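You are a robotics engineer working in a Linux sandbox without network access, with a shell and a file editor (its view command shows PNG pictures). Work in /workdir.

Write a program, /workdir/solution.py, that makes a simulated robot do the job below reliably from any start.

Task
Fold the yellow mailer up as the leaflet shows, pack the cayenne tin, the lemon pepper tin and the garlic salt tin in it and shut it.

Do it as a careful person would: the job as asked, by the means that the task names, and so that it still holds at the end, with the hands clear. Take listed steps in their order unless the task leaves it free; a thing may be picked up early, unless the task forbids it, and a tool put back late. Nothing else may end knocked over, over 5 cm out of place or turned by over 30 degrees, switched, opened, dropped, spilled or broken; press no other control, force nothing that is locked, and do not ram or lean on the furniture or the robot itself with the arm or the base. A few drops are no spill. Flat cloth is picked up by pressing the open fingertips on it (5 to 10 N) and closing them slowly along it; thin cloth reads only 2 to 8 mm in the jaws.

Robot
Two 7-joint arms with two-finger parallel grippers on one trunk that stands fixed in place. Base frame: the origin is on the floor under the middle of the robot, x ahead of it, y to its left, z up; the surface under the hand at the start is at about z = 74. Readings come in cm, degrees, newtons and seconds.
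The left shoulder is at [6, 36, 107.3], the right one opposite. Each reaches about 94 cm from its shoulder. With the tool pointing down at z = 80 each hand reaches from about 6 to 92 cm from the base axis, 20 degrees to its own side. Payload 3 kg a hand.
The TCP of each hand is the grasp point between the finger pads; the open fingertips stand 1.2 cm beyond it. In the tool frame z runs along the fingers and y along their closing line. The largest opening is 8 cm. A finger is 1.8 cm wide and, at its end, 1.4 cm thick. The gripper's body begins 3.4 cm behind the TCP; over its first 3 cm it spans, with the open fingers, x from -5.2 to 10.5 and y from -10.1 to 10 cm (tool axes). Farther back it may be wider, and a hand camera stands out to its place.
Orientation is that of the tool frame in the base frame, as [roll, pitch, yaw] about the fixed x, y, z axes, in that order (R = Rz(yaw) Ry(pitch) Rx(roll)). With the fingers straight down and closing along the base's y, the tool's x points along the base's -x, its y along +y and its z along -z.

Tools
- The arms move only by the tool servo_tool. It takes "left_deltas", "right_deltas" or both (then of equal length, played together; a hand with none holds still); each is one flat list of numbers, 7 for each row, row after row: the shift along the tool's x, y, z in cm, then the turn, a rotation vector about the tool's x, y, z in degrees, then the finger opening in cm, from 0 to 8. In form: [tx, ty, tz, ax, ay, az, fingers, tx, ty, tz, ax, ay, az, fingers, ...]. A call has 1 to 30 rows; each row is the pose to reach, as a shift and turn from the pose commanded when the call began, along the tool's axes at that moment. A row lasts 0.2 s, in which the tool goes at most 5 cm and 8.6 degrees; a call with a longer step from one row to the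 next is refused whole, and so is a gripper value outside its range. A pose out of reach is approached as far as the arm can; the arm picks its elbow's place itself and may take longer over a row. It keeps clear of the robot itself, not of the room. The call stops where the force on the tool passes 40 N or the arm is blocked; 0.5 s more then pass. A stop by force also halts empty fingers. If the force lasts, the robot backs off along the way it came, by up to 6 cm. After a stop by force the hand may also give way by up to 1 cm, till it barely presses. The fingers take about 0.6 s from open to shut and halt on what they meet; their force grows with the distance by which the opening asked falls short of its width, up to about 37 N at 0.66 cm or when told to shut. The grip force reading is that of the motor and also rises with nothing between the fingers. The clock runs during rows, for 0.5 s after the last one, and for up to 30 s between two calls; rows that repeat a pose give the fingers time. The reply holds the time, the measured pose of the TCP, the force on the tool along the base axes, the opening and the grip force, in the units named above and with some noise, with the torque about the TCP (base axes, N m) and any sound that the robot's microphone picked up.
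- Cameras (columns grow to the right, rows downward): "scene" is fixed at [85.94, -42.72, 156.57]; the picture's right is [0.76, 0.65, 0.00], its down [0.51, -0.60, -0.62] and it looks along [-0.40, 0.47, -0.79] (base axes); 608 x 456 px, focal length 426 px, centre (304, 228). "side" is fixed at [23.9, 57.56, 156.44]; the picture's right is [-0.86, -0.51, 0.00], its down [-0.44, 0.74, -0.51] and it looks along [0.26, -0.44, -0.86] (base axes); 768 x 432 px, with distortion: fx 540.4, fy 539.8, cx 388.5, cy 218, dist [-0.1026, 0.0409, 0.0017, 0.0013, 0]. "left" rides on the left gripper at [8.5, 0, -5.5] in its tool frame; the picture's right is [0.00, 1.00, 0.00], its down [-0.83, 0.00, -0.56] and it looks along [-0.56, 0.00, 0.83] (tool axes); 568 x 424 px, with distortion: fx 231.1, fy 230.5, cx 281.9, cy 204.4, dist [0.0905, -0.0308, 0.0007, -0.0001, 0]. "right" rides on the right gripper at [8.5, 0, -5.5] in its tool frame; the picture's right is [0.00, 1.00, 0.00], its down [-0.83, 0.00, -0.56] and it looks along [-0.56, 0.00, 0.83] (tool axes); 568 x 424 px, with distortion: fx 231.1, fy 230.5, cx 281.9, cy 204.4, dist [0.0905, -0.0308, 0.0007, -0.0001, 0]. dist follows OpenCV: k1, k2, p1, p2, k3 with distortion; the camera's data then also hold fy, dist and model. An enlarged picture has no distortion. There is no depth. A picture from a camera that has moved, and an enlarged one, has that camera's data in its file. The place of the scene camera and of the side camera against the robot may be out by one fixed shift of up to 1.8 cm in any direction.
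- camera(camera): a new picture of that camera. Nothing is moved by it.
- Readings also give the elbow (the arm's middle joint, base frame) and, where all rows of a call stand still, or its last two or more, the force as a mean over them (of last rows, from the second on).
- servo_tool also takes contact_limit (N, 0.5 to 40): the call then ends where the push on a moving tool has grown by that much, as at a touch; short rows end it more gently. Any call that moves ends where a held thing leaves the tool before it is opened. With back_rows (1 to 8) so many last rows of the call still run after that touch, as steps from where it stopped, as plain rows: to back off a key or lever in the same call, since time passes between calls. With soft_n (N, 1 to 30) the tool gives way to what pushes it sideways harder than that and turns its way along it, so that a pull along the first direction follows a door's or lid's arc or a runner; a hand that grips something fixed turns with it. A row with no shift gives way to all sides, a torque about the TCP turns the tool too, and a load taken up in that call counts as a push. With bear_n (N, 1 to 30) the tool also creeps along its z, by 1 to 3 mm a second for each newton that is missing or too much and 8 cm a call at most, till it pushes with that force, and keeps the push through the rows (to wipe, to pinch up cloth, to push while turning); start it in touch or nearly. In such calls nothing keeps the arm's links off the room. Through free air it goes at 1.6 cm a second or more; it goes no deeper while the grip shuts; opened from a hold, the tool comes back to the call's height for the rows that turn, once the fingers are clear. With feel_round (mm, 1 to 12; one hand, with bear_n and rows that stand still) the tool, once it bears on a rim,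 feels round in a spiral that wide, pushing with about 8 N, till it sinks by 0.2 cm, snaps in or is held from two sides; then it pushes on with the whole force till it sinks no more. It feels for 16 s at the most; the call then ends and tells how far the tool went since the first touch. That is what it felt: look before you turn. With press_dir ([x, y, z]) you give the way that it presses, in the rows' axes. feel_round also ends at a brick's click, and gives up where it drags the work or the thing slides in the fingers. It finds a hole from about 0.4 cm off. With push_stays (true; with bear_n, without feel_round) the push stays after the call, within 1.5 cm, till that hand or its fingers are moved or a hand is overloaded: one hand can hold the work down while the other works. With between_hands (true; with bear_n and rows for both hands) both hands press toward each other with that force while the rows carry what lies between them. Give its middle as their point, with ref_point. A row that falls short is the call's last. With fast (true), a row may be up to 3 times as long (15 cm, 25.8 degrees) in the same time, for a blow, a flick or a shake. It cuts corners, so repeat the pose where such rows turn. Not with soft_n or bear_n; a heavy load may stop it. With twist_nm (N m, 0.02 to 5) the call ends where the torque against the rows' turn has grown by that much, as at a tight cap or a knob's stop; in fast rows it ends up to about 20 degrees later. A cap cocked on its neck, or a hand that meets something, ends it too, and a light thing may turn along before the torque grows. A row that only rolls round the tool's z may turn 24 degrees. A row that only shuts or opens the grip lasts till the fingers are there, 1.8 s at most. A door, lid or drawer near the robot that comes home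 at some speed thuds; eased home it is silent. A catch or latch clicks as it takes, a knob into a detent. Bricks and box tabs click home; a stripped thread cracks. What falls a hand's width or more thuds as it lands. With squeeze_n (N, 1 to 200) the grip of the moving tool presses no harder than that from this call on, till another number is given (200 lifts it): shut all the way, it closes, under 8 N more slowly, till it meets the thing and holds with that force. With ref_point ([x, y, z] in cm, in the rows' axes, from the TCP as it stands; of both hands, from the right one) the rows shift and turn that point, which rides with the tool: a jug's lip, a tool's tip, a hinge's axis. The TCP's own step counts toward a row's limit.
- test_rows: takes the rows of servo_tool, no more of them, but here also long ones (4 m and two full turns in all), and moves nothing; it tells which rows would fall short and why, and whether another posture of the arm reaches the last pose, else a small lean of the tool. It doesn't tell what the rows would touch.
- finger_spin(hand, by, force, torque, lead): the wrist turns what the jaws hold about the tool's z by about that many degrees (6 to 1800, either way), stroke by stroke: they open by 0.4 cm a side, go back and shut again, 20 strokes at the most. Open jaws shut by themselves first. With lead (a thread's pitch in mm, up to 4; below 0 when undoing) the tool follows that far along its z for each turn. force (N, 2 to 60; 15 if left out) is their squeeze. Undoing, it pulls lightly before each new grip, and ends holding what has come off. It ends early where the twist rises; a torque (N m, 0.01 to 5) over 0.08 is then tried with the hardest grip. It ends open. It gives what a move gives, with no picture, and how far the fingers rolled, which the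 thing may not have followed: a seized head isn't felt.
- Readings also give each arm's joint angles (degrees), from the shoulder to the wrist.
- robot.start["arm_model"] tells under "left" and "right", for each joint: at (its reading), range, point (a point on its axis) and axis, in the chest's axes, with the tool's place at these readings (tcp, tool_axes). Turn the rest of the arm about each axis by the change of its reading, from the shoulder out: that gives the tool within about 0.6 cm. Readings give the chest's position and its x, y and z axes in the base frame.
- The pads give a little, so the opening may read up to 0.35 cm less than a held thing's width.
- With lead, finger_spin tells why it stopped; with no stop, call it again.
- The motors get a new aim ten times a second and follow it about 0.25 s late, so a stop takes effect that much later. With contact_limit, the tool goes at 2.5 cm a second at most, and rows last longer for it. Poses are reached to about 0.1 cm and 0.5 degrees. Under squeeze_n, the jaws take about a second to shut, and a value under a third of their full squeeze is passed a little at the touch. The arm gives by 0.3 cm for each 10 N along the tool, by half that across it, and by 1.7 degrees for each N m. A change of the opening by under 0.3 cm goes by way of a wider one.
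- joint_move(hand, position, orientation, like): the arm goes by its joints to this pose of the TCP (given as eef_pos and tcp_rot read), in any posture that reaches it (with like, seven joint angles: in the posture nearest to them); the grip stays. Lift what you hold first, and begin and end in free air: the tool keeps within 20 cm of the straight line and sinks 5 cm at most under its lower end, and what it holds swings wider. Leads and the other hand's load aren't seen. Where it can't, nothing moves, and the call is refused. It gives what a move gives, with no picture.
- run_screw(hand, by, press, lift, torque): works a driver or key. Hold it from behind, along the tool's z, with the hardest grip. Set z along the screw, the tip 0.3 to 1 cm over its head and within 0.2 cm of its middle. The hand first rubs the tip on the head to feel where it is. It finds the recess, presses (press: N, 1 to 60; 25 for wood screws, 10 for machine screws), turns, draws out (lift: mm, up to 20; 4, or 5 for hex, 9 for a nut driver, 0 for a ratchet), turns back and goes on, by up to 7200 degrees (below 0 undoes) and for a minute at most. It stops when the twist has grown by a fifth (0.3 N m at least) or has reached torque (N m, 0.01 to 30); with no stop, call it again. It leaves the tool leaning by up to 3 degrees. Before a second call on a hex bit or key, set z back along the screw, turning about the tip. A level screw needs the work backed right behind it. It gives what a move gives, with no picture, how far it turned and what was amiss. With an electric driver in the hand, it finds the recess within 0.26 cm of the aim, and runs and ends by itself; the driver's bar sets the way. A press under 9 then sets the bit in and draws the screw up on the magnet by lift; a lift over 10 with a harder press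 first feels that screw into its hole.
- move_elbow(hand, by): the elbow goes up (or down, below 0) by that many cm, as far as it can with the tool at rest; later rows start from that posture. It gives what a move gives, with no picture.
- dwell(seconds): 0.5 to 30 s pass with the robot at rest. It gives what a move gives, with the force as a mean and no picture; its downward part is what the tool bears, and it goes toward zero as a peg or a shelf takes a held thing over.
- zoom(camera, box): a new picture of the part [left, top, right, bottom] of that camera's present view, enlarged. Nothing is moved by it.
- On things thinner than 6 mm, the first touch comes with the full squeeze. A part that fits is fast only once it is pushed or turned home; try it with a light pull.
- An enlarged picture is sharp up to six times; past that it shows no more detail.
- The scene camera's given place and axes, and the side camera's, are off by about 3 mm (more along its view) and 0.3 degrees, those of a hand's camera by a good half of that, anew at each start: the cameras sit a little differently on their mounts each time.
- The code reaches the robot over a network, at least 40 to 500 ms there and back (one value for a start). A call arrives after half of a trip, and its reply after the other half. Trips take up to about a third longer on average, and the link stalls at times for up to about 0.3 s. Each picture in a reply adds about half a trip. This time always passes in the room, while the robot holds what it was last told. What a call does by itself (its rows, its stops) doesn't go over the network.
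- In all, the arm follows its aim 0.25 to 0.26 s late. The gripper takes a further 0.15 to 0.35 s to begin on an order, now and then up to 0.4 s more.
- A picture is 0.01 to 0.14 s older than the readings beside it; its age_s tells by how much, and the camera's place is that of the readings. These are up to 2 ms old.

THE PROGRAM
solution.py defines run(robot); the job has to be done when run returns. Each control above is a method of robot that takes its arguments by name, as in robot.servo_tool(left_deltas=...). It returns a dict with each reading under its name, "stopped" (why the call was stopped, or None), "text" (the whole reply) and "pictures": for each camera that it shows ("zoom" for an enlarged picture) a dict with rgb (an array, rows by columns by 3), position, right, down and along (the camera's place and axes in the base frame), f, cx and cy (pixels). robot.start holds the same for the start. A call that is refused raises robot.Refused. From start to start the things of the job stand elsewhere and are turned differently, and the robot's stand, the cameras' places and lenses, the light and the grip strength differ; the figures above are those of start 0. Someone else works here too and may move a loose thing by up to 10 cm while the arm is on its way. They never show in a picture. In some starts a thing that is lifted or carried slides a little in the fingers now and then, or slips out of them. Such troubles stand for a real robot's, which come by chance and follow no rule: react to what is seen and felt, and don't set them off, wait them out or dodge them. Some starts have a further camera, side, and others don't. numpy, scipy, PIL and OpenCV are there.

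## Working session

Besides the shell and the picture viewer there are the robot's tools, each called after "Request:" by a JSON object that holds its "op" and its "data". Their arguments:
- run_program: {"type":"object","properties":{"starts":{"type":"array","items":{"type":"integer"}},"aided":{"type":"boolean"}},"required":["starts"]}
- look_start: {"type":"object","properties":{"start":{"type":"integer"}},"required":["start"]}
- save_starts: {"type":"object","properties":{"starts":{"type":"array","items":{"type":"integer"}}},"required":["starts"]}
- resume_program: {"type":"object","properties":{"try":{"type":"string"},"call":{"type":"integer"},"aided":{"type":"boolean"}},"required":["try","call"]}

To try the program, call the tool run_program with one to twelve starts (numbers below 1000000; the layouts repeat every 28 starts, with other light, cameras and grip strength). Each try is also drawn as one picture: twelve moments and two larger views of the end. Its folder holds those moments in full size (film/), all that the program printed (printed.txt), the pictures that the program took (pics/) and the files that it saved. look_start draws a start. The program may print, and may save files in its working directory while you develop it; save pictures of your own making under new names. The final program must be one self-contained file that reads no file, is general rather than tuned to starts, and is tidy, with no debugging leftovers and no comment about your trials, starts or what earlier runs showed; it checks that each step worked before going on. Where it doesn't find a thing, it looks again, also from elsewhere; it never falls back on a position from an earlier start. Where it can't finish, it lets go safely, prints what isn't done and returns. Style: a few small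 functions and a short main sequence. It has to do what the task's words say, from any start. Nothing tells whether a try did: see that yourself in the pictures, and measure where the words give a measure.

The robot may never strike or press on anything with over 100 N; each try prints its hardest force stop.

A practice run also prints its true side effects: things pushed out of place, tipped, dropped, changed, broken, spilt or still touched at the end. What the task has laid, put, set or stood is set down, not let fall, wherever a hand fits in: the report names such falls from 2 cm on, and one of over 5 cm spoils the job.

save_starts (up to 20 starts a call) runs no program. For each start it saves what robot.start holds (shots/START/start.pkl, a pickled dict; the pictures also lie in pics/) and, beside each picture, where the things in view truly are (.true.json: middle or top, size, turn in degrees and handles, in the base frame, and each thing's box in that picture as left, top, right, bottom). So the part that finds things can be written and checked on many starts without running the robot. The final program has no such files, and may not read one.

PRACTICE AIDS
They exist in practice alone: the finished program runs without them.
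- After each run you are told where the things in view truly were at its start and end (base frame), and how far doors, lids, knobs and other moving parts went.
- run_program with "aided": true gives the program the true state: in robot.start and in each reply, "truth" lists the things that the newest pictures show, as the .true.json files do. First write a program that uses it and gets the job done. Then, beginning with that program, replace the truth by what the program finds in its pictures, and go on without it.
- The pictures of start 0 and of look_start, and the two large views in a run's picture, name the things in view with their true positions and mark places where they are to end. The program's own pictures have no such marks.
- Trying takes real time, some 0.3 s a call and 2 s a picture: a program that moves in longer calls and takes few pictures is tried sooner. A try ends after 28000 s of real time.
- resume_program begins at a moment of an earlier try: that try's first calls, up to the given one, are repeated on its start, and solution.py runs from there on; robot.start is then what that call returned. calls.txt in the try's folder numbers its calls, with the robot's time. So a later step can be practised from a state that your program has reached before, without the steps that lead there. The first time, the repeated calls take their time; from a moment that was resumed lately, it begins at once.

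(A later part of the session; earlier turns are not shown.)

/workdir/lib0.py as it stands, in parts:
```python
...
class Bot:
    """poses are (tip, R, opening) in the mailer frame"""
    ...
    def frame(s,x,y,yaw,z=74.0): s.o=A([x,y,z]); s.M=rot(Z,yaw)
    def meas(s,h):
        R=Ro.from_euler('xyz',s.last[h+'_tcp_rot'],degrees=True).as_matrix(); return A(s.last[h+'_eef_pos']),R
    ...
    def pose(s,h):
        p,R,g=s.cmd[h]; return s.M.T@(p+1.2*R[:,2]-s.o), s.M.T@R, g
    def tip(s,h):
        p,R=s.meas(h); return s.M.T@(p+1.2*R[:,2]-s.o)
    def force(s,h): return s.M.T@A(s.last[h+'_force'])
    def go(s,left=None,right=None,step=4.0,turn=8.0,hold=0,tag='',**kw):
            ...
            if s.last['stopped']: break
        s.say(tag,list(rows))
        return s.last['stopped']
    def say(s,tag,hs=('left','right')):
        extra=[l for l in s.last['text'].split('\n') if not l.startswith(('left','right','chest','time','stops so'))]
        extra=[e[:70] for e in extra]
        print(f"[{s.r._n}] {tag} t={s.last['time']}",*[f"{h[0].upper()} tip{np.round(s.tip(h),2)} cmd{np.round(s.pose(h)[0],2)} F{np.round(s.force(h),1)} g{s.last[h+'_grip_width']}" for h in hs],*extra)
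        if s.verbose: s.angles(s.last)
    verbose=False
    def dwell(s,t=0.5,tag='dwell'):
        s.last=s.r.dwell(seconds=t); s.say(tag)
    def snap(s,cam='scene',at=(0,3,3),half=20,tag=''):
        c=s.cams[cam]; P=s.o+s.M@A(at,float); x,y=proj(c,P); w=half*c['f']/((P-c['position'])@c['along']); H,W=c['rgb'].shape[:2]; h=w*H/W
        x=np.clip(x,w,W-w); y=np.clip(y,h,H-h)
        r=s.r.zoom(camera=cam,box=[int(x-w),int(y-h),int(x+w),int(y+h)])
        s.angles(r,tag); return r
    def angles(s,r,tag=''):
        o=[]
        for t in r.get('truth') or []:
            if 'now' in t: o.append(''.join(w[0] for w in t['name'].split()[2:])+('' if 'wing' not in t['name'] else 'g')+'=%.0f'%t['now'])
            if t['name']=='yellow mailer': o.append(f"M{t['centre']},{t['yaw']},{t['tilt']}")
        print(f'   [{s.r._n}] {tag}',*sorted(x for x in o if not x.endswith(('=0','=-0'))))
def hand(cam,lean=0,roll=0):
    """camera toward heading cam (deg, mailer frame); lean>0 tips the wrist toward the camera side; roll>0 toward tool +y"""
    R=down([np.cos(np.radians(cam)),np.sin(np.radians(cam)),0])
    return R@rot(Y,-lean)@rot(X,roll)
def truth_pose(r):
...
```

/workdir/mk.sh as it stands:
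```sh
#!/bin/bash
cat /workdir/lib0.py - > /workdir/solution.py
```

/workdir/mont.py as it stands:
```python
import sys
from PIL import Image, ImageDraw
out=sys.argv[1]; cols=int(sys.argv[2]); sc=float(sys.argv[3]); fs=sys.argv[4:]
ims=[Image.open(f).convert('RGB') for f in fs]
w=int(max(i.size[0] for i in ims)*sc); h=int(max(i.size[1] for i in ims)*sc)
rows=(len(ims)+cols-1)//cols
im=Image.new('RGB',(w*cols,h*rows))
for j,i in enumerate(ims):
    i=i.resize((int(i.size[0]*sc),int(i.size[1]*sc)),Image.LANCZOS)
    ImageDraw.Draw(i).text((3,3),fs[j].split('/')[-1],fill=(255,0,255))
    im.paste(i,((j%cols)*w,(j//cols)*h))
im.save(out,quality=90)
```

Request:
{"op": "run_program", "data": {"starts": [14], "aided": true}}

```text
start 14: the program ran to its end; ended at 46 s after 25 calls; force stops 0; side effects: none; picture: runs/014_start14/film.png
truly, at the start (base frame, cm): yellow mailer middle [52.2, 21.9, 74.1], turned -23.0 degrees; cayenne tin middle [47.2, -18.7, 75.6], turned -105.0 degrees; yellow mailer inside top [52.4, 22.3, 74.3], turned -23.0 degrees; lemon pepper tin middle [55.3, -21.3, 75.6], turned -110.0 degrees; garlic salt tin middle [63.4, -24.0, 75.6], turned -104.0 degrees; yellow mailer back wall middle [55.3, 29.4, 74.1], turned to -0.0 degrees (shut 90.0, open 0.0); yellow mailer right back ear middle [66.1, 24.7, 74.1], turned to 0.0 degrees (shut 90.0, open 0.0); yellow mailer right lid wing middle [68.4, 32.6, 74.1], turned to 0.0 degrees (shut 90.0, open 0.0); yellow mailer lid middle [58.4, 36.7, 74.1], turned to -0.0 degrees (shut 90.0, open 0.0); yellow mailer right outer wall middle [64.0, 17.0, 74.1], turned to -0.0 degrees (shut 90.0, open 0.0); yellow mailer right wall top middle [67.0, 15.7, 74.1], turned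 to -0.0 degrees (shut 90.0, open 0.0); yellow mailer tuck flap middle [61.3, 43.7, 74.1], turned to -0.0 degrees (shut 90.0, open 0.0); yellow mailer right inner wall middle [70.0, 14.5, 74.1], turned to -0.0 degrees (shut 90.0, open 0.0); yellow mailer left back ear middle [44.4, 33.8, 74.1], turned to 0.0 degrees (shut 90.0, open 0.0); yellow mailer left lid wing middle [48.4, 40.9, 74.1], turned to 0.0 degrees (shut 90.0, open 0.0); yellow mailer front wall middle [49.1, 14.5, 74.1], turned to 0.0 degrees (shut 90.0, open 0.0)
truly, at the end (base frame, cm): yellow mailer middle [52.3, 21.8, 74.2], turned -21.0 degrees; cayenne tin middle [47.2, -18.7, 75.6], turned -105.0 degrees; yellow mailer inside top [52.4, 22.2, 74.3], turned -21.0 degrees; lemon pepper tin middle [55.3, -21.3, 75.6], turned -110.0 degrees; yellow mailer left lid wing middle [48.0, 40.7, 74.2], turned to 0.0 degrees (shut 90.0, open 0.0); yellow mailer left back ear middle [44.2, 33.5, 74.2], turned to 0.0 degrees (shut 90.0, open 0.0); yellow mailer right front ear middle [60.3, 10.1, 74.2], turned to 0.0 degrees (shut 90.0, open 0.0); yellow mailer lid middle [58.1, 36.7, 74.2], turned to -0.0 degrees (shut 90.0, open 0.0); yellow mailer back wall middle [55.2, 29.4, 74.2], turned to 0.0 degrees (shut 90.0, open 0.0); yellow mailer tuck flap middle [60.9, 43.8, 74.2], turned to -0.0 degrees (shut 90.0, open 0.0); yellow mailer left outer wall middle [40.3, 26.5, 74.2], turned to 0.0 degrees (shut 90.0, open 0.0); yellow mailer front wall middle [49.3, 14.3, 74.2], turned to 0.0 degrees (shut 90.0, open 0.0); yellow mailer left wall top middle [37.3, 27.7, 74.2], turned to -0.0 degrees (shut 90.0, open 0.0); yellow mailer right outer wall middle [64.2, 17.1, 74.2], turned to 0.0 degrees (shut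 90.0, open 0.0); yellow mailer right wall top middle [67.2, 15.9, 74.2], turned to -0.0 degrees (shut 90.0, open 0.0); yellow mailer left inner wall middle [34.3, 28.8, 74.2], turned to -0.0 degrees (shut 90.0, open 0.0)
truly, parts that move: yellow mailer back wall turns from 90 (shut) to 0 (open) degrees: -0 at the start, -0 to -0 on the way, 0 at the end; yellow mailer right back ear turns from 90 (shut) to 0 (open) degrees: 0 at the start, 0 to 0 on the way, 0 at the end; yellow mailer right lid wing turns from 90 (shut) to 0 (open) degrees: 0 at the start, 0 to 0 on the way, 0 at the end; yellow mailer lid turns from 90 (shut) to 0 (open) degrees: -0 at the start, -0 to -0 on the way, -0 at the end; yellow mailer right outer wall turns from 90 (shut) to 0 (open) degrees: -0 at the start, -0 to -0 on the way, 0 at the end; yellow mailer right wall top turns from 90 (shut) to 0 (open) degrees: -0 at the start, -0 to -0 on the way, -0 at the end; yellow mailer tuck flap turns from 90 (shut) to 0 (open) degrees: -0 at the start, -0 to -0 on the way, -0 at the end; yellow mailer right inner wall turns from 90 (shut) to 0 (open) degrees: -0 at the start, -0 to -0 on the way, -0 at the end
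[2]  t=2.4 L tip[ 0.01  1.96 11.92] cmd[-0.  2. 12.] F[-0.3 -0.   0.8] g7.98
[3]  t=3.6 L tip[-0.07  1.86  0.91] cmd[-0.  2.  1.] F[ 0.3 -0.3  0.3] g7.98
[4] press t=5.4 L tip[0.08 1.92 0.32] cmd[-0.  2.  0.] F[0.1 0.5 5.3] g7.99
[5] drag t=7.7 L tip[-0.02  1.98  0.31] cmd[0. 2. 0.] F[0.3 1.9 8.2] g8.0
[6]  t=9.0 L tip[-0.14  2.06 12.04] cmd[ 0.  2. 12.] F[-0.4  0.3  0.2] g8.01
   [7]  M[52.3, 21.8, 74.2],-21.0,0
(np.float64(52.257142857142846), np.float64(21.799999999999997), np.float64(-21.303412004928813))
[8]  t=12.6 L tip[-0.09 15.   10.17] cmd[ 0.  28.5  8. ] F[-0.   0.6 -0.2] g0.0 R tip[ 10.84 -22.55  26.26] cmd[ -0. -10.  20.] F[-0.8 -0.7 -0.3] g6.99
[9]  t=14.9 L tip[-0.05 14.89  3.19] cmd[ 0.  28.5  1. ] F[ 0.4 -0.5  0. ] g0.0 R tip[ 12.98 -18.93   7.34] cmd[ 0.  -4.   1.5] F[-0.6 -0.1 -0.5] g6.99
[10] hold t=16.6 L tip[-0.35 14.83  2.12] cmd[ 0.   28.2  -0.02] F[0.2 0.2 0.3] g0.0 R tip[ 12.93 -18.78   5.84] cmd[ 0. -4.  0.] F[ 0.2 -0.2  0.4] g6.99
[11] edge t=18.4 L tip[-1.56 14.7   2.13] cmd[-0.  26.9  0. ] F[-0.5 -0.2  0.3] g0.0
   [11]  M[52.3, 21.8, 74.2],-21.0,0
[12] arc t=21.2 L tip[-4.87 14.26  6.83] cmd[ 0.   23.63  4.7 ] F[ 0.1 -0.6  0. ] g0.0
   [12]  M[52.3, 21.8, 74.2],-21.0,0
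[13] down t=22.4 L tip[-4.32 14.21  5.09] cmd[-0.  24.2  3. ] F[-0.1  0.1 -0.2] g0.0
   [13]  M[52.3, 21.8, 74.2],-21.0,0
[14] curl t=26.7 L tip[-21.77  11.9   19.27] cmd[-0.    6.51 17.15] F[-0.4 -0.3  0.3] g0.0
   [14]  M[52.3, 21.8, 74.2],-21.0,0
   [15]  M[52.3, 21.8, 74.2],-21.0,0
   [16]  M[52.3, 21.8, 74.2],-21.0,0
[17] under t=30.1 L tip[-15.47  12.85   6.22] cmd[-0.  13.   4.2] F[0.1 1.  0.1] g0.0
   [17]  M[52.3, 21.8, 74.2],-21.0,0
   [18]  M[52.3, 21.8, 74.2],-21.0,0
[19] 90 t=32.0 L tip[-22.41  11.98   6.74] cmd[0.   5.93 4.7 ] F[-0.8 -0.3 -0.5] g0.0
   [19]  M[52.3, 21.8, 74.2],-21.0,0
   [20]  M[52.3, 21.8, 74.2],-21.0,0
[21] 120 t=33.5 L tip[-24.99  11.53   6.27] cmd[-0.    3.39  4.17] F[-0.5 -0.5 -0.8] g0.0
   [21]  M[52.3, 21.8, 74.2],-21.0,0
[22] 150 t=35.2 L tip[-27.62  11.2    4.99] cmd[0.   0.72 2.86] F[0.6 0.  0. ] g0.0
   [22]  M[52.3, 21.8, 74.2],-21.0,0
   [23]  M[52.3, 21.8, 74.2],-21.0,0
[24] dwell t=42.1 L tip[-27.62  11.2    5.  ] cmd[0.   0.72 2.86] F[-0.1 -0.5 -0.2] g0.0 R tip[ 12.88 -18.8    5.86] cmd[ 0. -4.  0.] F[-0.   0.3 -0.9] g6.99
   [24]  M[52.3, 21.8, 74.2],-21.0,0
[25] free t=46.2 L tip[-8.45 13.64 10.04] cmd[-0. 20.  8.] F[-1.3  0.1  0.1] g0.0
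   [25]  M[52.3, 21.8, 74.2],-21.0,0
   [26]  M[52.3, 21.8, 74.2],-21.0,0
```

```bash
cd /workdir; ls runs/014_start14/film; python3 mont.py pics/a.jpg 3 0.8 runs/014_start14/film/0[1-6]*
```

```text
00_0s.png
01_6s.png
02_6s.png
03_13s.png
04_18s.png
05_18s.png
06_27s.png
07_27s.png
08_32s.png
09_42s.png
10_42s.png
11_46s.png
```

View /workdir/pics/a.jpg

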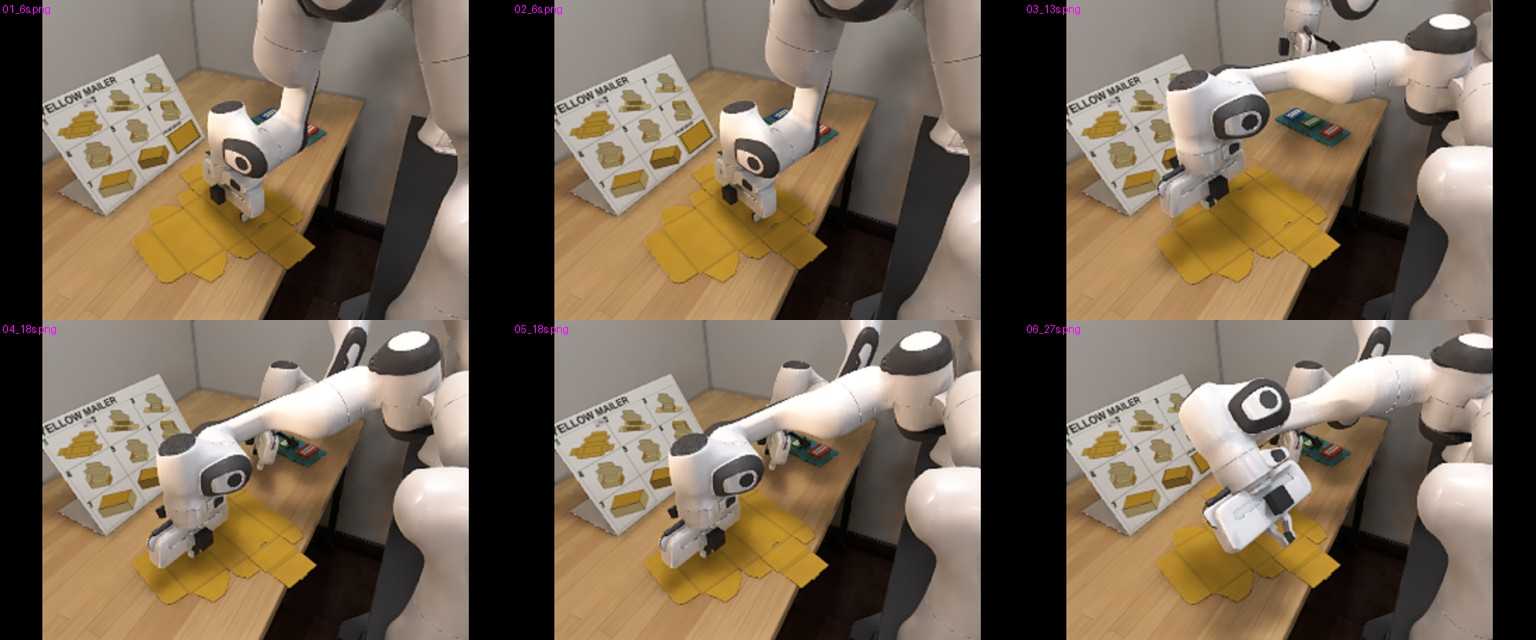

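```bash
cd /workdir; python3 - <<'E'
s=open('lib0.py').read()
a=s.index("    def say(s"); b=s.index("    verbose=False")
s=s[:a]+'''    def say(s,tag,hs=('left','right')):
        extra=[l for l in s.last['text'].split('\\n') if not l.startswith(('left_','right_','chest','time','stops so')) and 'joints allow' not in l]
        if tag or extra:
            o=[]
            for h in hs:
                e=np.degrees(Ro.from_matrix(s.meas(h)[1].T@s.cmd[h][1]).magnitude()); d=s.tip(h)-s.pose(h)[0]
                o.append(f"{h[0].upper()}{np.round(s.tip(h),2)}"+(f" d{np.round(d,2)}" if np.abs(d).max()>0.12 else '')+(f" rot{e:.1f}" if e>1 else '')+(f" F{np.round(s.force(h),1)}" if np.abs(s.force(h)).max()>1.2 else '')+(f" g{s.last[h+'_grip_width']}" if abs(s.last[h+'_grip_width']-s.cmd[h][2])>0.05 else '')+(' q%s'%np.round(s.last[h+'_joint angles']).astype(int) if s.joints else ''))
            print(f"[{s.r._n-1}] {tag}",*o,*[e[:260] for e in extra],s.anglestr(s.last) if s.verbose else '')
    joints=False
'''+s[b:]
s=s.replace("    def angles(s,r,tag=''):","    def angles(s,r,tag=''): print(f'   [{s.r._n-1}] {tag}',s.anglestr(r))\n    def anglestr(s,r):")
s=s.replace("        print(f'   [{s.r._n}] {tag}',*sorted(x for x in o if not x.endswith(('=0','=-0'))))","        return ' '.join(sorted(x for x in o if not x.endswith(('=0','=-0'))))")
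s=s.replace("o.append(f\"M{t['centre']},{t['yaw']},{t['tilt']}\")","o.append('M%.1f,%.1f,%.1f'%truth_pose(r)+(f\" tilt{t['tilt']}\" if t['tilt'] else ''))")
open('lib0.py','w').write(s)
E
./mk.sh <<'E'
def run(robot):
    b=Bot(robot); b.joints=True; b.verbose=True; P0=truth_pose(robot.start); b.frame(*P0); print(P0)
    R=hand(-90); b.go(left=((0,2,12),R,8),tag='a'); b.go(left=((0,2,1),),tag='b')
    print(b.last['left_tcp_rot'])
    b.snap(half=30)
    for z,g in ((0.2,8),(0,8),(-0.6,8),(0,0)):
        b.go(left=((0,2,1),R,g),hold=3);  b.go(left=((0,2,z),),step=0.3,hold=2,tag='press')
        b.go(left=((0,5,z),),step=0.6,tag='slide'); b.go(left=((0,2,z),),step=0.6,tag='slide')
    R=hand(-90,20)
    for z,g in ((0.3,8),):
        b.go(left=((0,2,1.5),R,g),hold=3);  b.go(left=((0,2,z),),step=0.3,hold=2,tag='press')
        b.go(left=((0,5,z),),step=0.6,tag='slide'); b.go(left=((0,2,z),),step=0.6,tag='slide')
    R=hand(-90,0,15)
    for z,g in ((1.3,8),):
        b.go(left=((0,2,2.5),R,g),hold=3);  b.go(left=((0,2,z),),step=0.3,hold=2,tag='press')
        b.go(left=((0,5,z),),step=0.6,tag='slide'); b.go(left=((0,2,z),),step=0.6,tag='slide')
E
```

```text
(no output)
```

Request:
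{"op": "run_program", "data": {"starts": [14], "aided": true}}

```text
start 14: the program ran to its end; ended at 40 s after 27 calls; force stops 4, the hardest at 40 N; side effects: fry mailer is still touched; picture: runs/015_start14/film.png
truly, at the start (base frame, cm): yellow mailer middle [52.2, 21.9, 74.1], turned -23.0 degrees; cayenne tin middle [47.2, -18.7, 75.6], turned -105.0 degrees; yellow mailer inside top [52.4, 22.3, 74.3], turned -23.0 degrees; lemon pepper tin middle [55.3, -21.3, 75.6], turned -110.0 degrees; garlic salt tin middle [63.4, -24.0, 75.6], turned -104.0 degrees; yellow mailer back wall middle [55.3, 29.4, 74.1], turned to -0.0 degrees (shut 90.0, open 0.0); yellow mailer right back ear middle [66.1, 24.7, 74.1], turned to 0.0 degrees (shut 90.0, open 0.0); yellow mailer right lid wing middle [68.4, 32.6, 74.1], turned to 0.0 degrees (shut 90.0, open 0.0); yellow mailer lid middle [58.4, 36.7, 74.1], turned to -0.0 degrees (shut 90.0, open 0.0); yellow mailer right outer wall middle [64.0, 17.0, 74.1], turned to -0.0 degrees (shut 90.0, open 0.0); yellow mailer right wall top middle [67.0, 15.7, 74.1], turned to -0.0 degrees (shut 90.0, open 0.0); yellow mailer tuck flap middle [61.3, 43.7, 74.1], turned to -0.0 degrees (shut 90.0, open 0.0); yellow mailer right inner wall middle [70.0, 14.5, 74.1], turned to -0.0 degrees (shut 90.0, open 0.0); yellow mailer left back ear middle [44.4, 33.8, 74.1], turned to 0.0 degrees (shut 90.0, open 0.0); yellow mailer left lid wing middle [48.4, 40.9, 74.1], turned to 0.0 degrees (shut 90.0, open 0.0); yellow mailer front wall middle [49.1, 14.5, 74.1], turned to 0.0 degrees (shut 90.0, open 0.0)
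truly, at the end (base frame, cm): yellow mailer middle [54.1, 21.0, 74.1], turned -23.0 degrees; cayenne tin middle [47.2, -18.7, 75.6], turned -105.0 degrees; yellow mailer inside top [54.3, 21.3, 74.3], turned -23.0 degrees; lemon pepper tin middle [55.3, -21.3, 75.6], turned -110.0 degrees; garlic salt tin middle [63.4, -24.0, 75.6], turned -104.0 degrees; yellow mailer back wall middle [57.3, 28.5, 74.1], turned to 0.0 degrees (shut 90.0, open 0.0); yellow mailer left outer wall middle [42.3, 25.9, 74.1], turned to 0.0 degrees (shut 90.0, open 0.0); yellow mailer left back ear middle [46.4, 32.8, 74.2], turned to 0.1 degrees (shut 90.0, open 0.0); yellow mailer front wall middle [51.0, 13.5, 74.2], turned to 0.4 degrees (shut 90.0, open 0.0); yellow mailer left wall top middle [39.3, 27.2, 74.2], turned to 0.0 degrees (shut 90.0, open 0.0); yellow mailer lid middle [60.3, 35.8, 74.2], turned to 0.0 degrees (shut 90.0, open 0.0); yellow mailer left front ear middle [40.2, 18.2, 74.2], turned to 0.1 degrees (shut 90.0, open 0.0); yellow mailer right back ear middle [68.0, 23.8, 74.2], turned to 0.1 degrees (shut 90.0, open 0.0); yellow mailer right outer wall middle [66.0, 16.0, 74.2], turned to 0.0 degrees (shut 90.0, open 0.0); yellow mailer left lid wing middle [50.3, 40.0, 74.2], turned to 0.0 degrees (shut 90.0, open 0.0); yellow mailer left inner wall middle [36.3, 28.4, 74.2], turned to 0.0 degrees (shut 90.0, open 0.0)
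truly, parts that move: yellow mailer back wall turns from 90 (shut) to 0 (open) degrees: -0 at the start, -0 to -0 on the way, 0 at the end; yellow mailer right back ear turns from 90 (shut) to 0 (open) degrees: 0 at the start, 0 to 0.1 on the way, 0.1 at the end; yellow mailer right lid wing turns from 90 (shut) to 0 (open) degrees: 0 at the start, 0 to 0 on the way, 0 at the end; yellow mailer lid turns from 90 (shut) to 0 (open) degrees: -0 at the start, -0 to -0 on the way, 0 at the end; yellow mailer right outer wall turns from 90 (shut) to 0 (open) degrees: -0 at the start, -0 to 0.3 on the way, 0 at the end; yellow mailer right wall top turns from 90 (shut) to 0 (open) degrees: -0 at the start, -0 to -0 on the way, -0 at the end; yellow mailer tuck flap turns from 90 (shut) to 0 (open) degrees: -0 at the start, -0 to -0 on the way, -0 at the end; yellow mailer right inner wall turns from 90 (shut) to 0 (open) degrees: -0 at the start, -0 to -0 on the way, -0 at the end
 0.12] F[0.8 0.5 1.9] q[ 14  28   0 138  -1  14  82] M52.4,21.9,-22.4
[9] press L[0.04 1.97 0.32] d[ 0.04 -0.03  0.32] F[-1.7 -1.9  6.3] q[ 14  28   0 137   0  14  82] M52.4,21.9,-22.5
[10] slide L[0.03 4.1  0.33] F[0.4 0.3 1.8] q[ 12  28   0 137   0  15  80] stopped in row 5 (left hand): the force on the tool passed its limit at 40 N (the readings are from after the stop); the commanded pose is now the measured one M53.0,22.9,-22.4
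[11] slide L[0.17 2.05 0.33] d[0.17 0.05 0.33] F[-0.2  3.9  7. ] q[ 15  28   0 137   0  15  82] M52.8,22.2,-22.3
[13] press L[0.08 1.96 0.31] d[ 0.08 -0.04  0.91] F[-6.1 -1.8 21.6] q[ 15  28   0 137   0  14  82] M52.8,22.2,-22.3
[14] slide L[0.26 2.6  0.34] F[-3.   0.1  5.2] q[ 14  28   0 137   0  15  81] stopped in row 3 (left hand): the force on the tool passed its limit at 40 N (the readings are from after the stop); the commanded pose is now the measured one M53.1,22.6,-22.5
[15] slide L[0.23 2.42 0.31] d[0.23 0.42 0.91] F[-2.6  9.2 22.6] q[ 15  28  -1 137   0  15  82] M53.0,22.5,-22.4
[16]  L[0.09 2.08 0.33] F[-3.5 -0.2 13.6] g7.95 q[ 15  28   0 137   0  15  82] stopped in row 1 (left hand): the force on the tool passed its limit at 40 N (the readings are from after the stop); the commanded pose is now the measured one M53.2,22.4,-22.4
[17] press L[0.09 2.1  0.35] F[0.3 0.1 1.6] g5.23 q[ 15  28   0 137   0  15  82] stopped in row 3 (left hand): the force on the tool passed its limit at 40 N (the readings are from after the stop); the commanded pose is now the measured one M53.4,22.3,-22.2
[18] slide L[0.02 4.93 0.33] d[ 0.02 -0.07  0.33] F[ 1.  -2.9  2.5] q[ 11  28   0 136   0  15  78] M53.9,23.1,-22.1
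[19] slide L[-0.07  2.3   0.32] d[-0.07  0.3   0.32] F[-1.8  3.8 11.5] q[ 15  28  -1 138   0  14  81] M53.4,21.5,-22.2
[21] press L[0.   2.08 0.59] d[0.   0.08 0.29] F[-2.1  1.4  8.5] g7.94 q[ 56  34 -34 138  -6  14 100] M53.4,21.4,-22.1
[22] slide L[0.11 4.84 0.61] d[ 0.11 -0.16  0.31] F[-0.1 -4.2  9.9] q[ 52  35 -34 137  -6  13  96] M54.3,23.2,-22.5
[23] slide L[0.1  2.17 0.64] d[0.1  0.17 0.34] F[-0.   4.2 12.3] q[ 56  34 -34 138  -5  14 100] M53.6,21.1,-22.3
[25] press L[-0.01  1.99  1.59] d[-0.01 -0.01  0.29] F[ 1.3 -1.9  8. ] g7.93 q[  8  27   5 146  -2  -8  81] M53.5,21.0,-22.3
[26] slide L[-0.01  4.95  1.57] d[-0.01 -0.05  0.27] F[-0.7 -3.8  9.7] g7.94 q[  2  28   7 145  -4  -6  79] M54.5,22.8,-23.8
[27] slide L[-0.01  2.33  1.55] d[-0.01  0.33  0.25] F[-2.1  4.3 12.9] q[  8  27   5 146  -1  -7  80] M54.1,21.0,-22.6
```

```bash
cd /workdir; head -12 runs/015_start14/printed.txt | cut -c1-200; cat runs/015_start14/calls.txt | head -12 | tr '\n' ';'
```

```text
(np.float64(52.20342793617055), np.float64(21.93141876999879), np.float64(-22.68380707266438))
[1] a L[ 0.05  1.93 11.94] q[ 14  10   1 140  -1  30  83] M52.2,21.9,-22.7
[2] b L[0.06 1.88 0.97] q[ 14  27   0 138  -1  16  83] M52.2,21.9,-22.7
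[179.8, 0.2, -112.7]
   [3]  M52.2,21.9,-22.7
[5] press L[-0.01  1.96  0.34] d[-0.01 -0.04  0.14] F[-0.6  0.5  2.8] q[ 14  28   0 138  -1  14  83] M52.2,21.9,-22.7
[6] slide L[0.   4.91 0.33] d[ 0.   -0.09  0.13] F[-0.6 -1.9  3.5] q[ 11  28   0 136  -1  15  79] M52.7,22.8,-22.5
[7] slide L[0.01 1.94 0.32] d[ 0.01 -0.06  0.12] F[0.8 0.5 1.9] q[ 14  28   0 138  -1  14  82] M52.4,21.9,-22.4
[9] press L[0.04 1.97 0.32] d[ 0.04 -0.03  0.32] F[-1.7 -1.9  6.3] q[ 14  28   0 137   0  14  82] M52.4,21.9,-22.5
[10] slide L[0.03 4.1  0.33] F[0.4 0.3 1.8] q[ 12  28   0 137   0  15  80] stopped in row 5 (left hand): the force on the tool passed its limit at 40 N (the readings are from after the stop); the comm
[11] slide L[0.17 2.05 0.33] d[0.17 0.05 0.33] F[-0.2  3.9  7. ] q[ 15  28   0 137   0  15  82] M52.8,22.2,-22.3
[13] press L[0.08 1.96 0.31] d[ 0.08 -0.04  0.91] F[-6.1 -1.8 21.6] q[ 15  28   0 137   0  14  82] M52.8,22.2,-22.3
1 2.6 s servo_tool;2 3.8 s servo_tool;3 3.8 s zoom;4 5.2 s servo_tool;5 6.8 s servo_tool;6 8.4 s servo_tool;7 9.9 s servo_tool;8 11.3 s servo_tool;9 13.0 s servo_tool;10 14.6 s servo_tool;11 16.0 s servo_tool;12 17.3 s servo_tool;
```

View /workdir/runs/015_start14/pics/004_zoom.png

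```text
The path /workdir/runs/015_start14/pics/004_zoom.png does not exist. Please provide a valid path.
```

```bash
cd /workdir; ls; cat lib0.py; cat mk.sh; cat mont.py; ls runs
```

```text
geo.py
lay.py
lib0.py
mk.sh
mont.py
ortho.py
pics
runs
shots
solution.py
start0
summ.py
import numpy as np, cv2, time
from scipy.spatial.transform import Rotation as Ro
A=np.array
np.set_printoptions(suppress=True)
def unit(v): v=A(v,float); return v/np.linalg.norm(v)
def rot(ax,deg): return Ro.from_rotvec(unit(ax)*np.radians(deg)).as_matrix()
X,Y,Z=np.eye(3)
def down(camdir):
    x=unit([camdir[0],camdir[1],0]); z=-Z; return np.stack([x,np.cross(z,x),z],1)
def proj(c,P):
    d=A(P,float)-c['position']; z=d@c['along']; x=d@c['right']/z; y=d@c['down']/z
    if 'dist' in c:
        k1,k2,p1,p2,k3=c['dist']; r2=x*x+y*y; k=1+k1*r2+k2*r2*r2
        x,y=x*k+2*p1*x*y+p2*(r2+2*x*x), y*k+p1*(r2+2*y*y)+2*p2*x*y
    return c['cx']+c['f']*x, c['cy']+c.get('fy',c['f'])*y
class Bot:
    """poses are (tip, R, opening) in the mailer frame"""
    def __init__(s,robot):
        s.r=robot; s.last=robot.start; s.o=np.zeros(3); s.M=np.eye(3); s.cmd={}; s.cams={k:v for k,v in robot.start['pictures'].items()}
        if 'left_eef_pos' not in s.last: s.last=robot.dwell(seconds=0.5)
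        for h in ('left','right'): s.sync(h); s.cmd[h][2]=float(np.clip(s.last[h+'_grip_width'],0,8))
    def frame(s,x,y,yaw,z=74.0): s.o=A([x,y,z]); s.M=rot(Z,yaw)
    def meas(s,h):
        R=Ro.from_euler('xyz',s.last[h+'_tcp_rot'],degrees=True).as_matrix(); return A(s.last[h+'_eef_pos']),R
    def sync(s,h):
        p,R=s.meas(h); s.cmd[h]=[p,R,s.cmd[h][2] if h in s.cmd else 8.0]
    def pose(s,h):
        p,R,g=s.cmd[h]; return s.M.T@(p+1.2*R[:,2]-s.o), s.M.T@R, g
    def tip(s,h):
        p,R=s.meas(h); return s.M.T@(p+1.2*R[:,2]-s.o)
    def force(s,h): return s.M.T@A(s.last[h+'_force'])
    def go(s,left=None,right=None,step=4.0,turn=8.0,hold=0,tag='',**kw):
        paths={h:w for h,w in (('left',left),('right',right)) if w is not None}
        paths={h:([w] if isinstance(w,tuple) else list(w)) for h,w in paths.items()}
        n=max(len(w) for w in paths.values()); rows={h:[] for h in paths}; cur={h:list(s.cmd[h]) for h in paths}
        for i in range(n):
            tg={};k=1
            for h,w in paths.items():
                t,R,g=(tuple(w[min(i,len(w)-1)])+(None,None))[:3]
                R=cur[h][1] if R is None else s.M@R; g=cur[h][2] if g is None else g
                t=s.o+s.M@A(t,float); rv=Ro.from_matrix(R@cur[h][1].T).as_rotvec(); t0=cur[h][0]+1.2*cur[h][1][:,2]
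                tg[h]=(t0,t,rv,g); k=max(k,int(np.ceil(np.linalg.norm(t-t0)/step-1e-6)),int(np.ceil(np.degrees(np.linalg.norm(rv))/turn-1e-6)))
            for h,(t0,t,rv,g) in tg.items():
                for j in range(1,k+1):
                    R=Ro.from_rotvec(rv*j/k).as_matrix()@cur[h][1]; rows[h].append([t0+(t-t0)*j/k-1.2*R[:,2],R,g])
                cur[h]=rows[h][-1]
        for h in rows: rows[h]+= [rows[h][-1]]*hold
        m=len(rows[h])
        for a in range(0,m,30):
            args={}
            for h in rows:
                p0,R0,_=s.cmd[h]
                args[h+'_deltas']=[float(x) for p,R,g in rows[h][a:a+30] for x in (*(R0.T@(p-p0)),*Ro.from_matrix(R0.T@R).as_rotvec(degrees=True),g)]
            s.last=s.r.servo_tool(**args,**kw)
            for h in rows: s.cmd[h]=list(rows[h][a:a+30][-1])
            if s.last['stopped'] or 'bear_n' in kw or 'soft_n' in kw:
                for h in rows: s.sync(h)
            if s.last['stopped']: break
        s.say(tag,list(rows))
        return s.last['stopped']
    def say(s,tag,hs=('left','right')):
        extra=[l for l in s.last['text'].split('\n') if not l.startswith(('left_','right_','chest','time','stops so')) and 'joints allow' not in l]
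        if tag or extra:
            o=[]
            for h in hs:
                e=np.degrees(Ro.from_matrix(s.meas(h)[1].T@s.cmd[h][1]).magnitude()); d=s.tip(h)-s.pose(h)[0]
                o.append(f"{h[0].upper()}{np.round(s.tip(h),2)}"+(f" d{np.round(d,2)}" if np.abs(d).max()>0.12 else '')+(f" rot{e:.1f}" if e>1 else '')+(f" F{np.round(s.force(h),1)}" if np.abs(s.force(h)).max()>1.2 else '')+(f" g{s.last[h+'_grip_width']}" if abs(s.last[h+'_grip_width']-s.cmd[h][2])>0.05 else '')+(' q%s'%np.round(s.last[h+'_joint angles']).astype(int) if s.joints else ''))
            print(f"[{s.r._n-1}] {tag}",*o,*[e[:260] for e in extra],s.anglestr(s.last) if s.verbose else '')
    joints=False
    verbose=False
    def dwell(s,t=0.5,tag='dwell'):
        s.last=s.r.dwell(seconds=t); s.say(tag)
    def snap(s,cam='scene',at=(0,3,3),half=20,tag=''):
        c=s.cams[cam]; P=s.o+s.M@A(at,float); x,y=proj(c,P); w=half*c['f']/((P-c['position'])@c['along']); H,W=c['rgb'].shape[:2]; h=w*H/W
        x=np.clip(x,w,W-w); y=np.clip(y,h,H-h)
        r=s.r.zoom(camera=cam,box=[int(x-w),int(y-h),int(x+w),int(y+h)])
        s.angles(r,tag); return r
    def angles(s,r,tag=''): print(f'   [{s.r._n-1}] {tag}',s.anglestr(r))
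    def anglestr(s,r):
        o=[]
        for t in r.get('truth') or []:
            if 'now' in t: o.append(''.join(w[0] for w in t['name'].split()[2:])+('' if 'wing' not in t['name'] else 'g')+'=%.0f'%t['now'])
            if t['name']=='yellow mailer': o.append('M%.1f,%.1f,%.1f'%truth_pose(r)+(f" tilt{t['tilt']}" if t['tilt'] else ''))
        return ' '.join(sorted(x for x in o if not x.endswith(('=0','=-0'))))
def hand(cam,lean=0,roll=0):
    """camera toward heading cam (deg, mailer frame); lean>0 tips the wrist toward the camera side; roll>0 toward tool +y"""
    R=down([np.cos(np.radians(cam)),np.sin(np.radians(cam)),0])
    return R@rot(Y,-lean)@rot(X,roll)
def truth_pose(r):
    th={t['name'].replace('yellow mailer','').strip():t for t in r['truth']}
    loc={'front wall':(0,-5.15),'back wall':(0,5.15),'left outer wall':(-9.82,0),'right outer wall':(9.82,0)}
    a=[(0,0)];q=[th['']['centre'][:2]]
    for n,p in loc.items():
        if n in th: a.append(p); q.append(th[n]['pivot'][:2])
    for s,sg in (('left',-1),('right',1)):
        if s+' wall top' in th and s+' outer wall' in th and abs(th[s+' outer wall']['now'])<3: a.append((15.74*sg,0)); q.append(th[s+' wall top']['pivot'][:2])
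    a=A(a,float)@[1,1j]; q=A(q)@[1,1j]; e=np.sum((q-q.mean())*np.conj(a-a.mean())); e/=abs(e); o=q.mean()-e*a.mean()
    return o.real,o.imag,np.degrees(np.angle(e))
def cs(a): return np.cos(np.radians(a)),np.sin(np.radians(a))
def touch(R,point,n,half=(0.9,1.4)):
    """tip position at which the fingertip block touches, at point, a face whose outward normal is n"""
    n=A(n,float); c=-sum(np.clip((R[:,i]@n)*6,-1,1)*half[i]*R[:,i] for i in (0,1))
    return A(point,float)-c
def chain(angles,lens,v0=5.15):
    p=A([0,v0,0.14]); a=0
    for t,l in zip(angles,lens):
        a+=t; c,s=cs(a); p=p+l*A([0,c,s])
    n=A([0,s,-c]); return p+0.14*n,n
#!/bin/bash
cat /workdir/lib0.py - > /workdir/solution.py
import sys
from PIL import Image, ImageDraw
out=sys.argv[1]; cols=int(sys.argv[2]); sc=float(sys.argv[3]); fs=sys.argv[4:]
ims=[Image.open(f).convert('RGB') for f in fs]
w=int(max(i.size[0] for i in ims)*sc); h=int(max(i.size[1] for i in ims)*sc)
rows=(len(ims)+cols-1)//cols
im=Image.new('RGB',(w*cols,h*rows))
for j,i in enumerate(ims):
    i=i.resize((int(i.size[0]*sc),int(i.size[1]*sc)),Image.LANCZOS)
    ImageDraw.Draw(i).text((3,3),fs[j].split('/')[-1],fill=(255,0,255))
    im.paste(i,((j%cols)*w,(j//cols)*h))
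im.save(out,quality=90)
003_start9
004_start12
005_start12
006_start12
007_start12
008_start12
009_start12
010_start12
011_start12
012_start12
013_start12
014_start14
015_start14
```

View /workdir/start0/pics/000_scene.png

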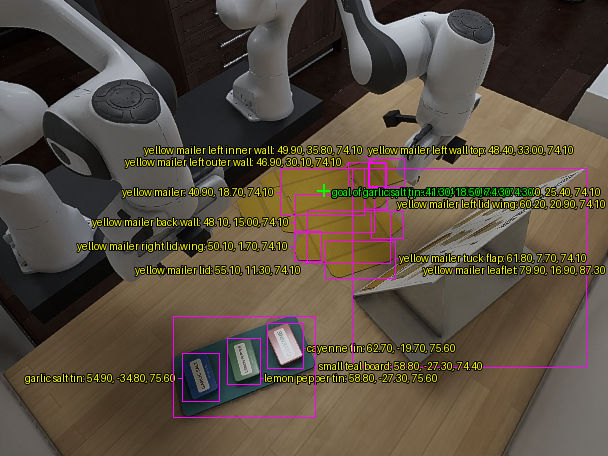

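```bash
cd /workdir; ls pics shots/0 shots/0/pics runs/013_start12 runs/013_start12/pics runs/003_start9/pics; cat lay.py; python3 lay.py 2>&1 | head -50
```

```text
pics:
a.jpg
ov0.jpg
ov1.jpg

runs/003_start9/pics:
000_left.json
000_left.png
000_right.json
000_right.png
000_scene.json
000_scene.png
000_side.json
000_side.png
002_scene.json
002_scene.png
003_zoom.json
003_zoom.png
004_zoom.json
004_zoom.png
005_zoom.json
005_zoom.png
006_zoom.json
006_zoom.png
007_zoom.json
007_zoom.png
008_zoom.json
008_zoom.png
009_zoom.json
009_zoom.png
010_zoom.json
010_zoom.png
011_zoom.json
011_zoom.png
012_left.json
012_left.png

runs/013_start12:
calls.txt
film
film.png
pics
printed.txt
solution.py

runs/013_start12/pics:
016_side.json
016_side.png

shots/0:
pics
start.pkl

shots/0/pics:
000_left.json
000_left.png
000_left.true.json
000_right.json
000_right.png
000_right.true.json
000_scene.json
000_scene.png
000_scene.true.json
000_side.json
000_side.png
000_side.true.json
import numpy as np, cv2, pickle, sys
from ortho import proj
S=2.6
tiles=[]
for i in range(28):
    s=pickle.load(open(f'shots/{i}/start.pkl','rb'))
    y,x=np.meshgrid(np.arange(80,-60,-1/S),np.arange(115,20,-1/S)); P=np.stack([x,y,0*x+74],-1)
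    out=np.zeros(x.shape+(3,),np.uint8); best=np.full(x.shape,-1.)
    for n in ('side','scene'):
        c=s['pictures'][n]; u,v=proj(c,P); h,w=c['rgb'].shape[:2]
        im=cv2.remap(c['rgb'],u.astype('f4'),v.astype('f4'),cv2.INTER_LINEAR); ok=(u>1)&(v>1)&(u<w-2)&(v<h-2)
        sat=cv2.blur(cv2.cvtColor(im,cv2.COLOR_RGB2HSV)[...,1].astype(float),(5,5)); ok&=sat>best; out[ok]=im[ok]; best[ok]=sat[ok]
    for a in range(30,111,10):
        for b in range(-60,81,10): cv2.circle(out,(int((80-b)*S),int((115-a)*S)),2 if (a==50 and b==0) else 1,(0,0,255) if b else (255,0,0),-1)
    cv2.putText(out,str(i),(2,14),0,0.5,(255,0,255),2); tiles.append(out)
tiles+=[tiles[0]*0]*2
cv2.imwrite('pics/a.jpg',np.vstack([np.hstack(tiles[k*5:k*5+5]) for k in range(6)])[:,:,::-1])
```

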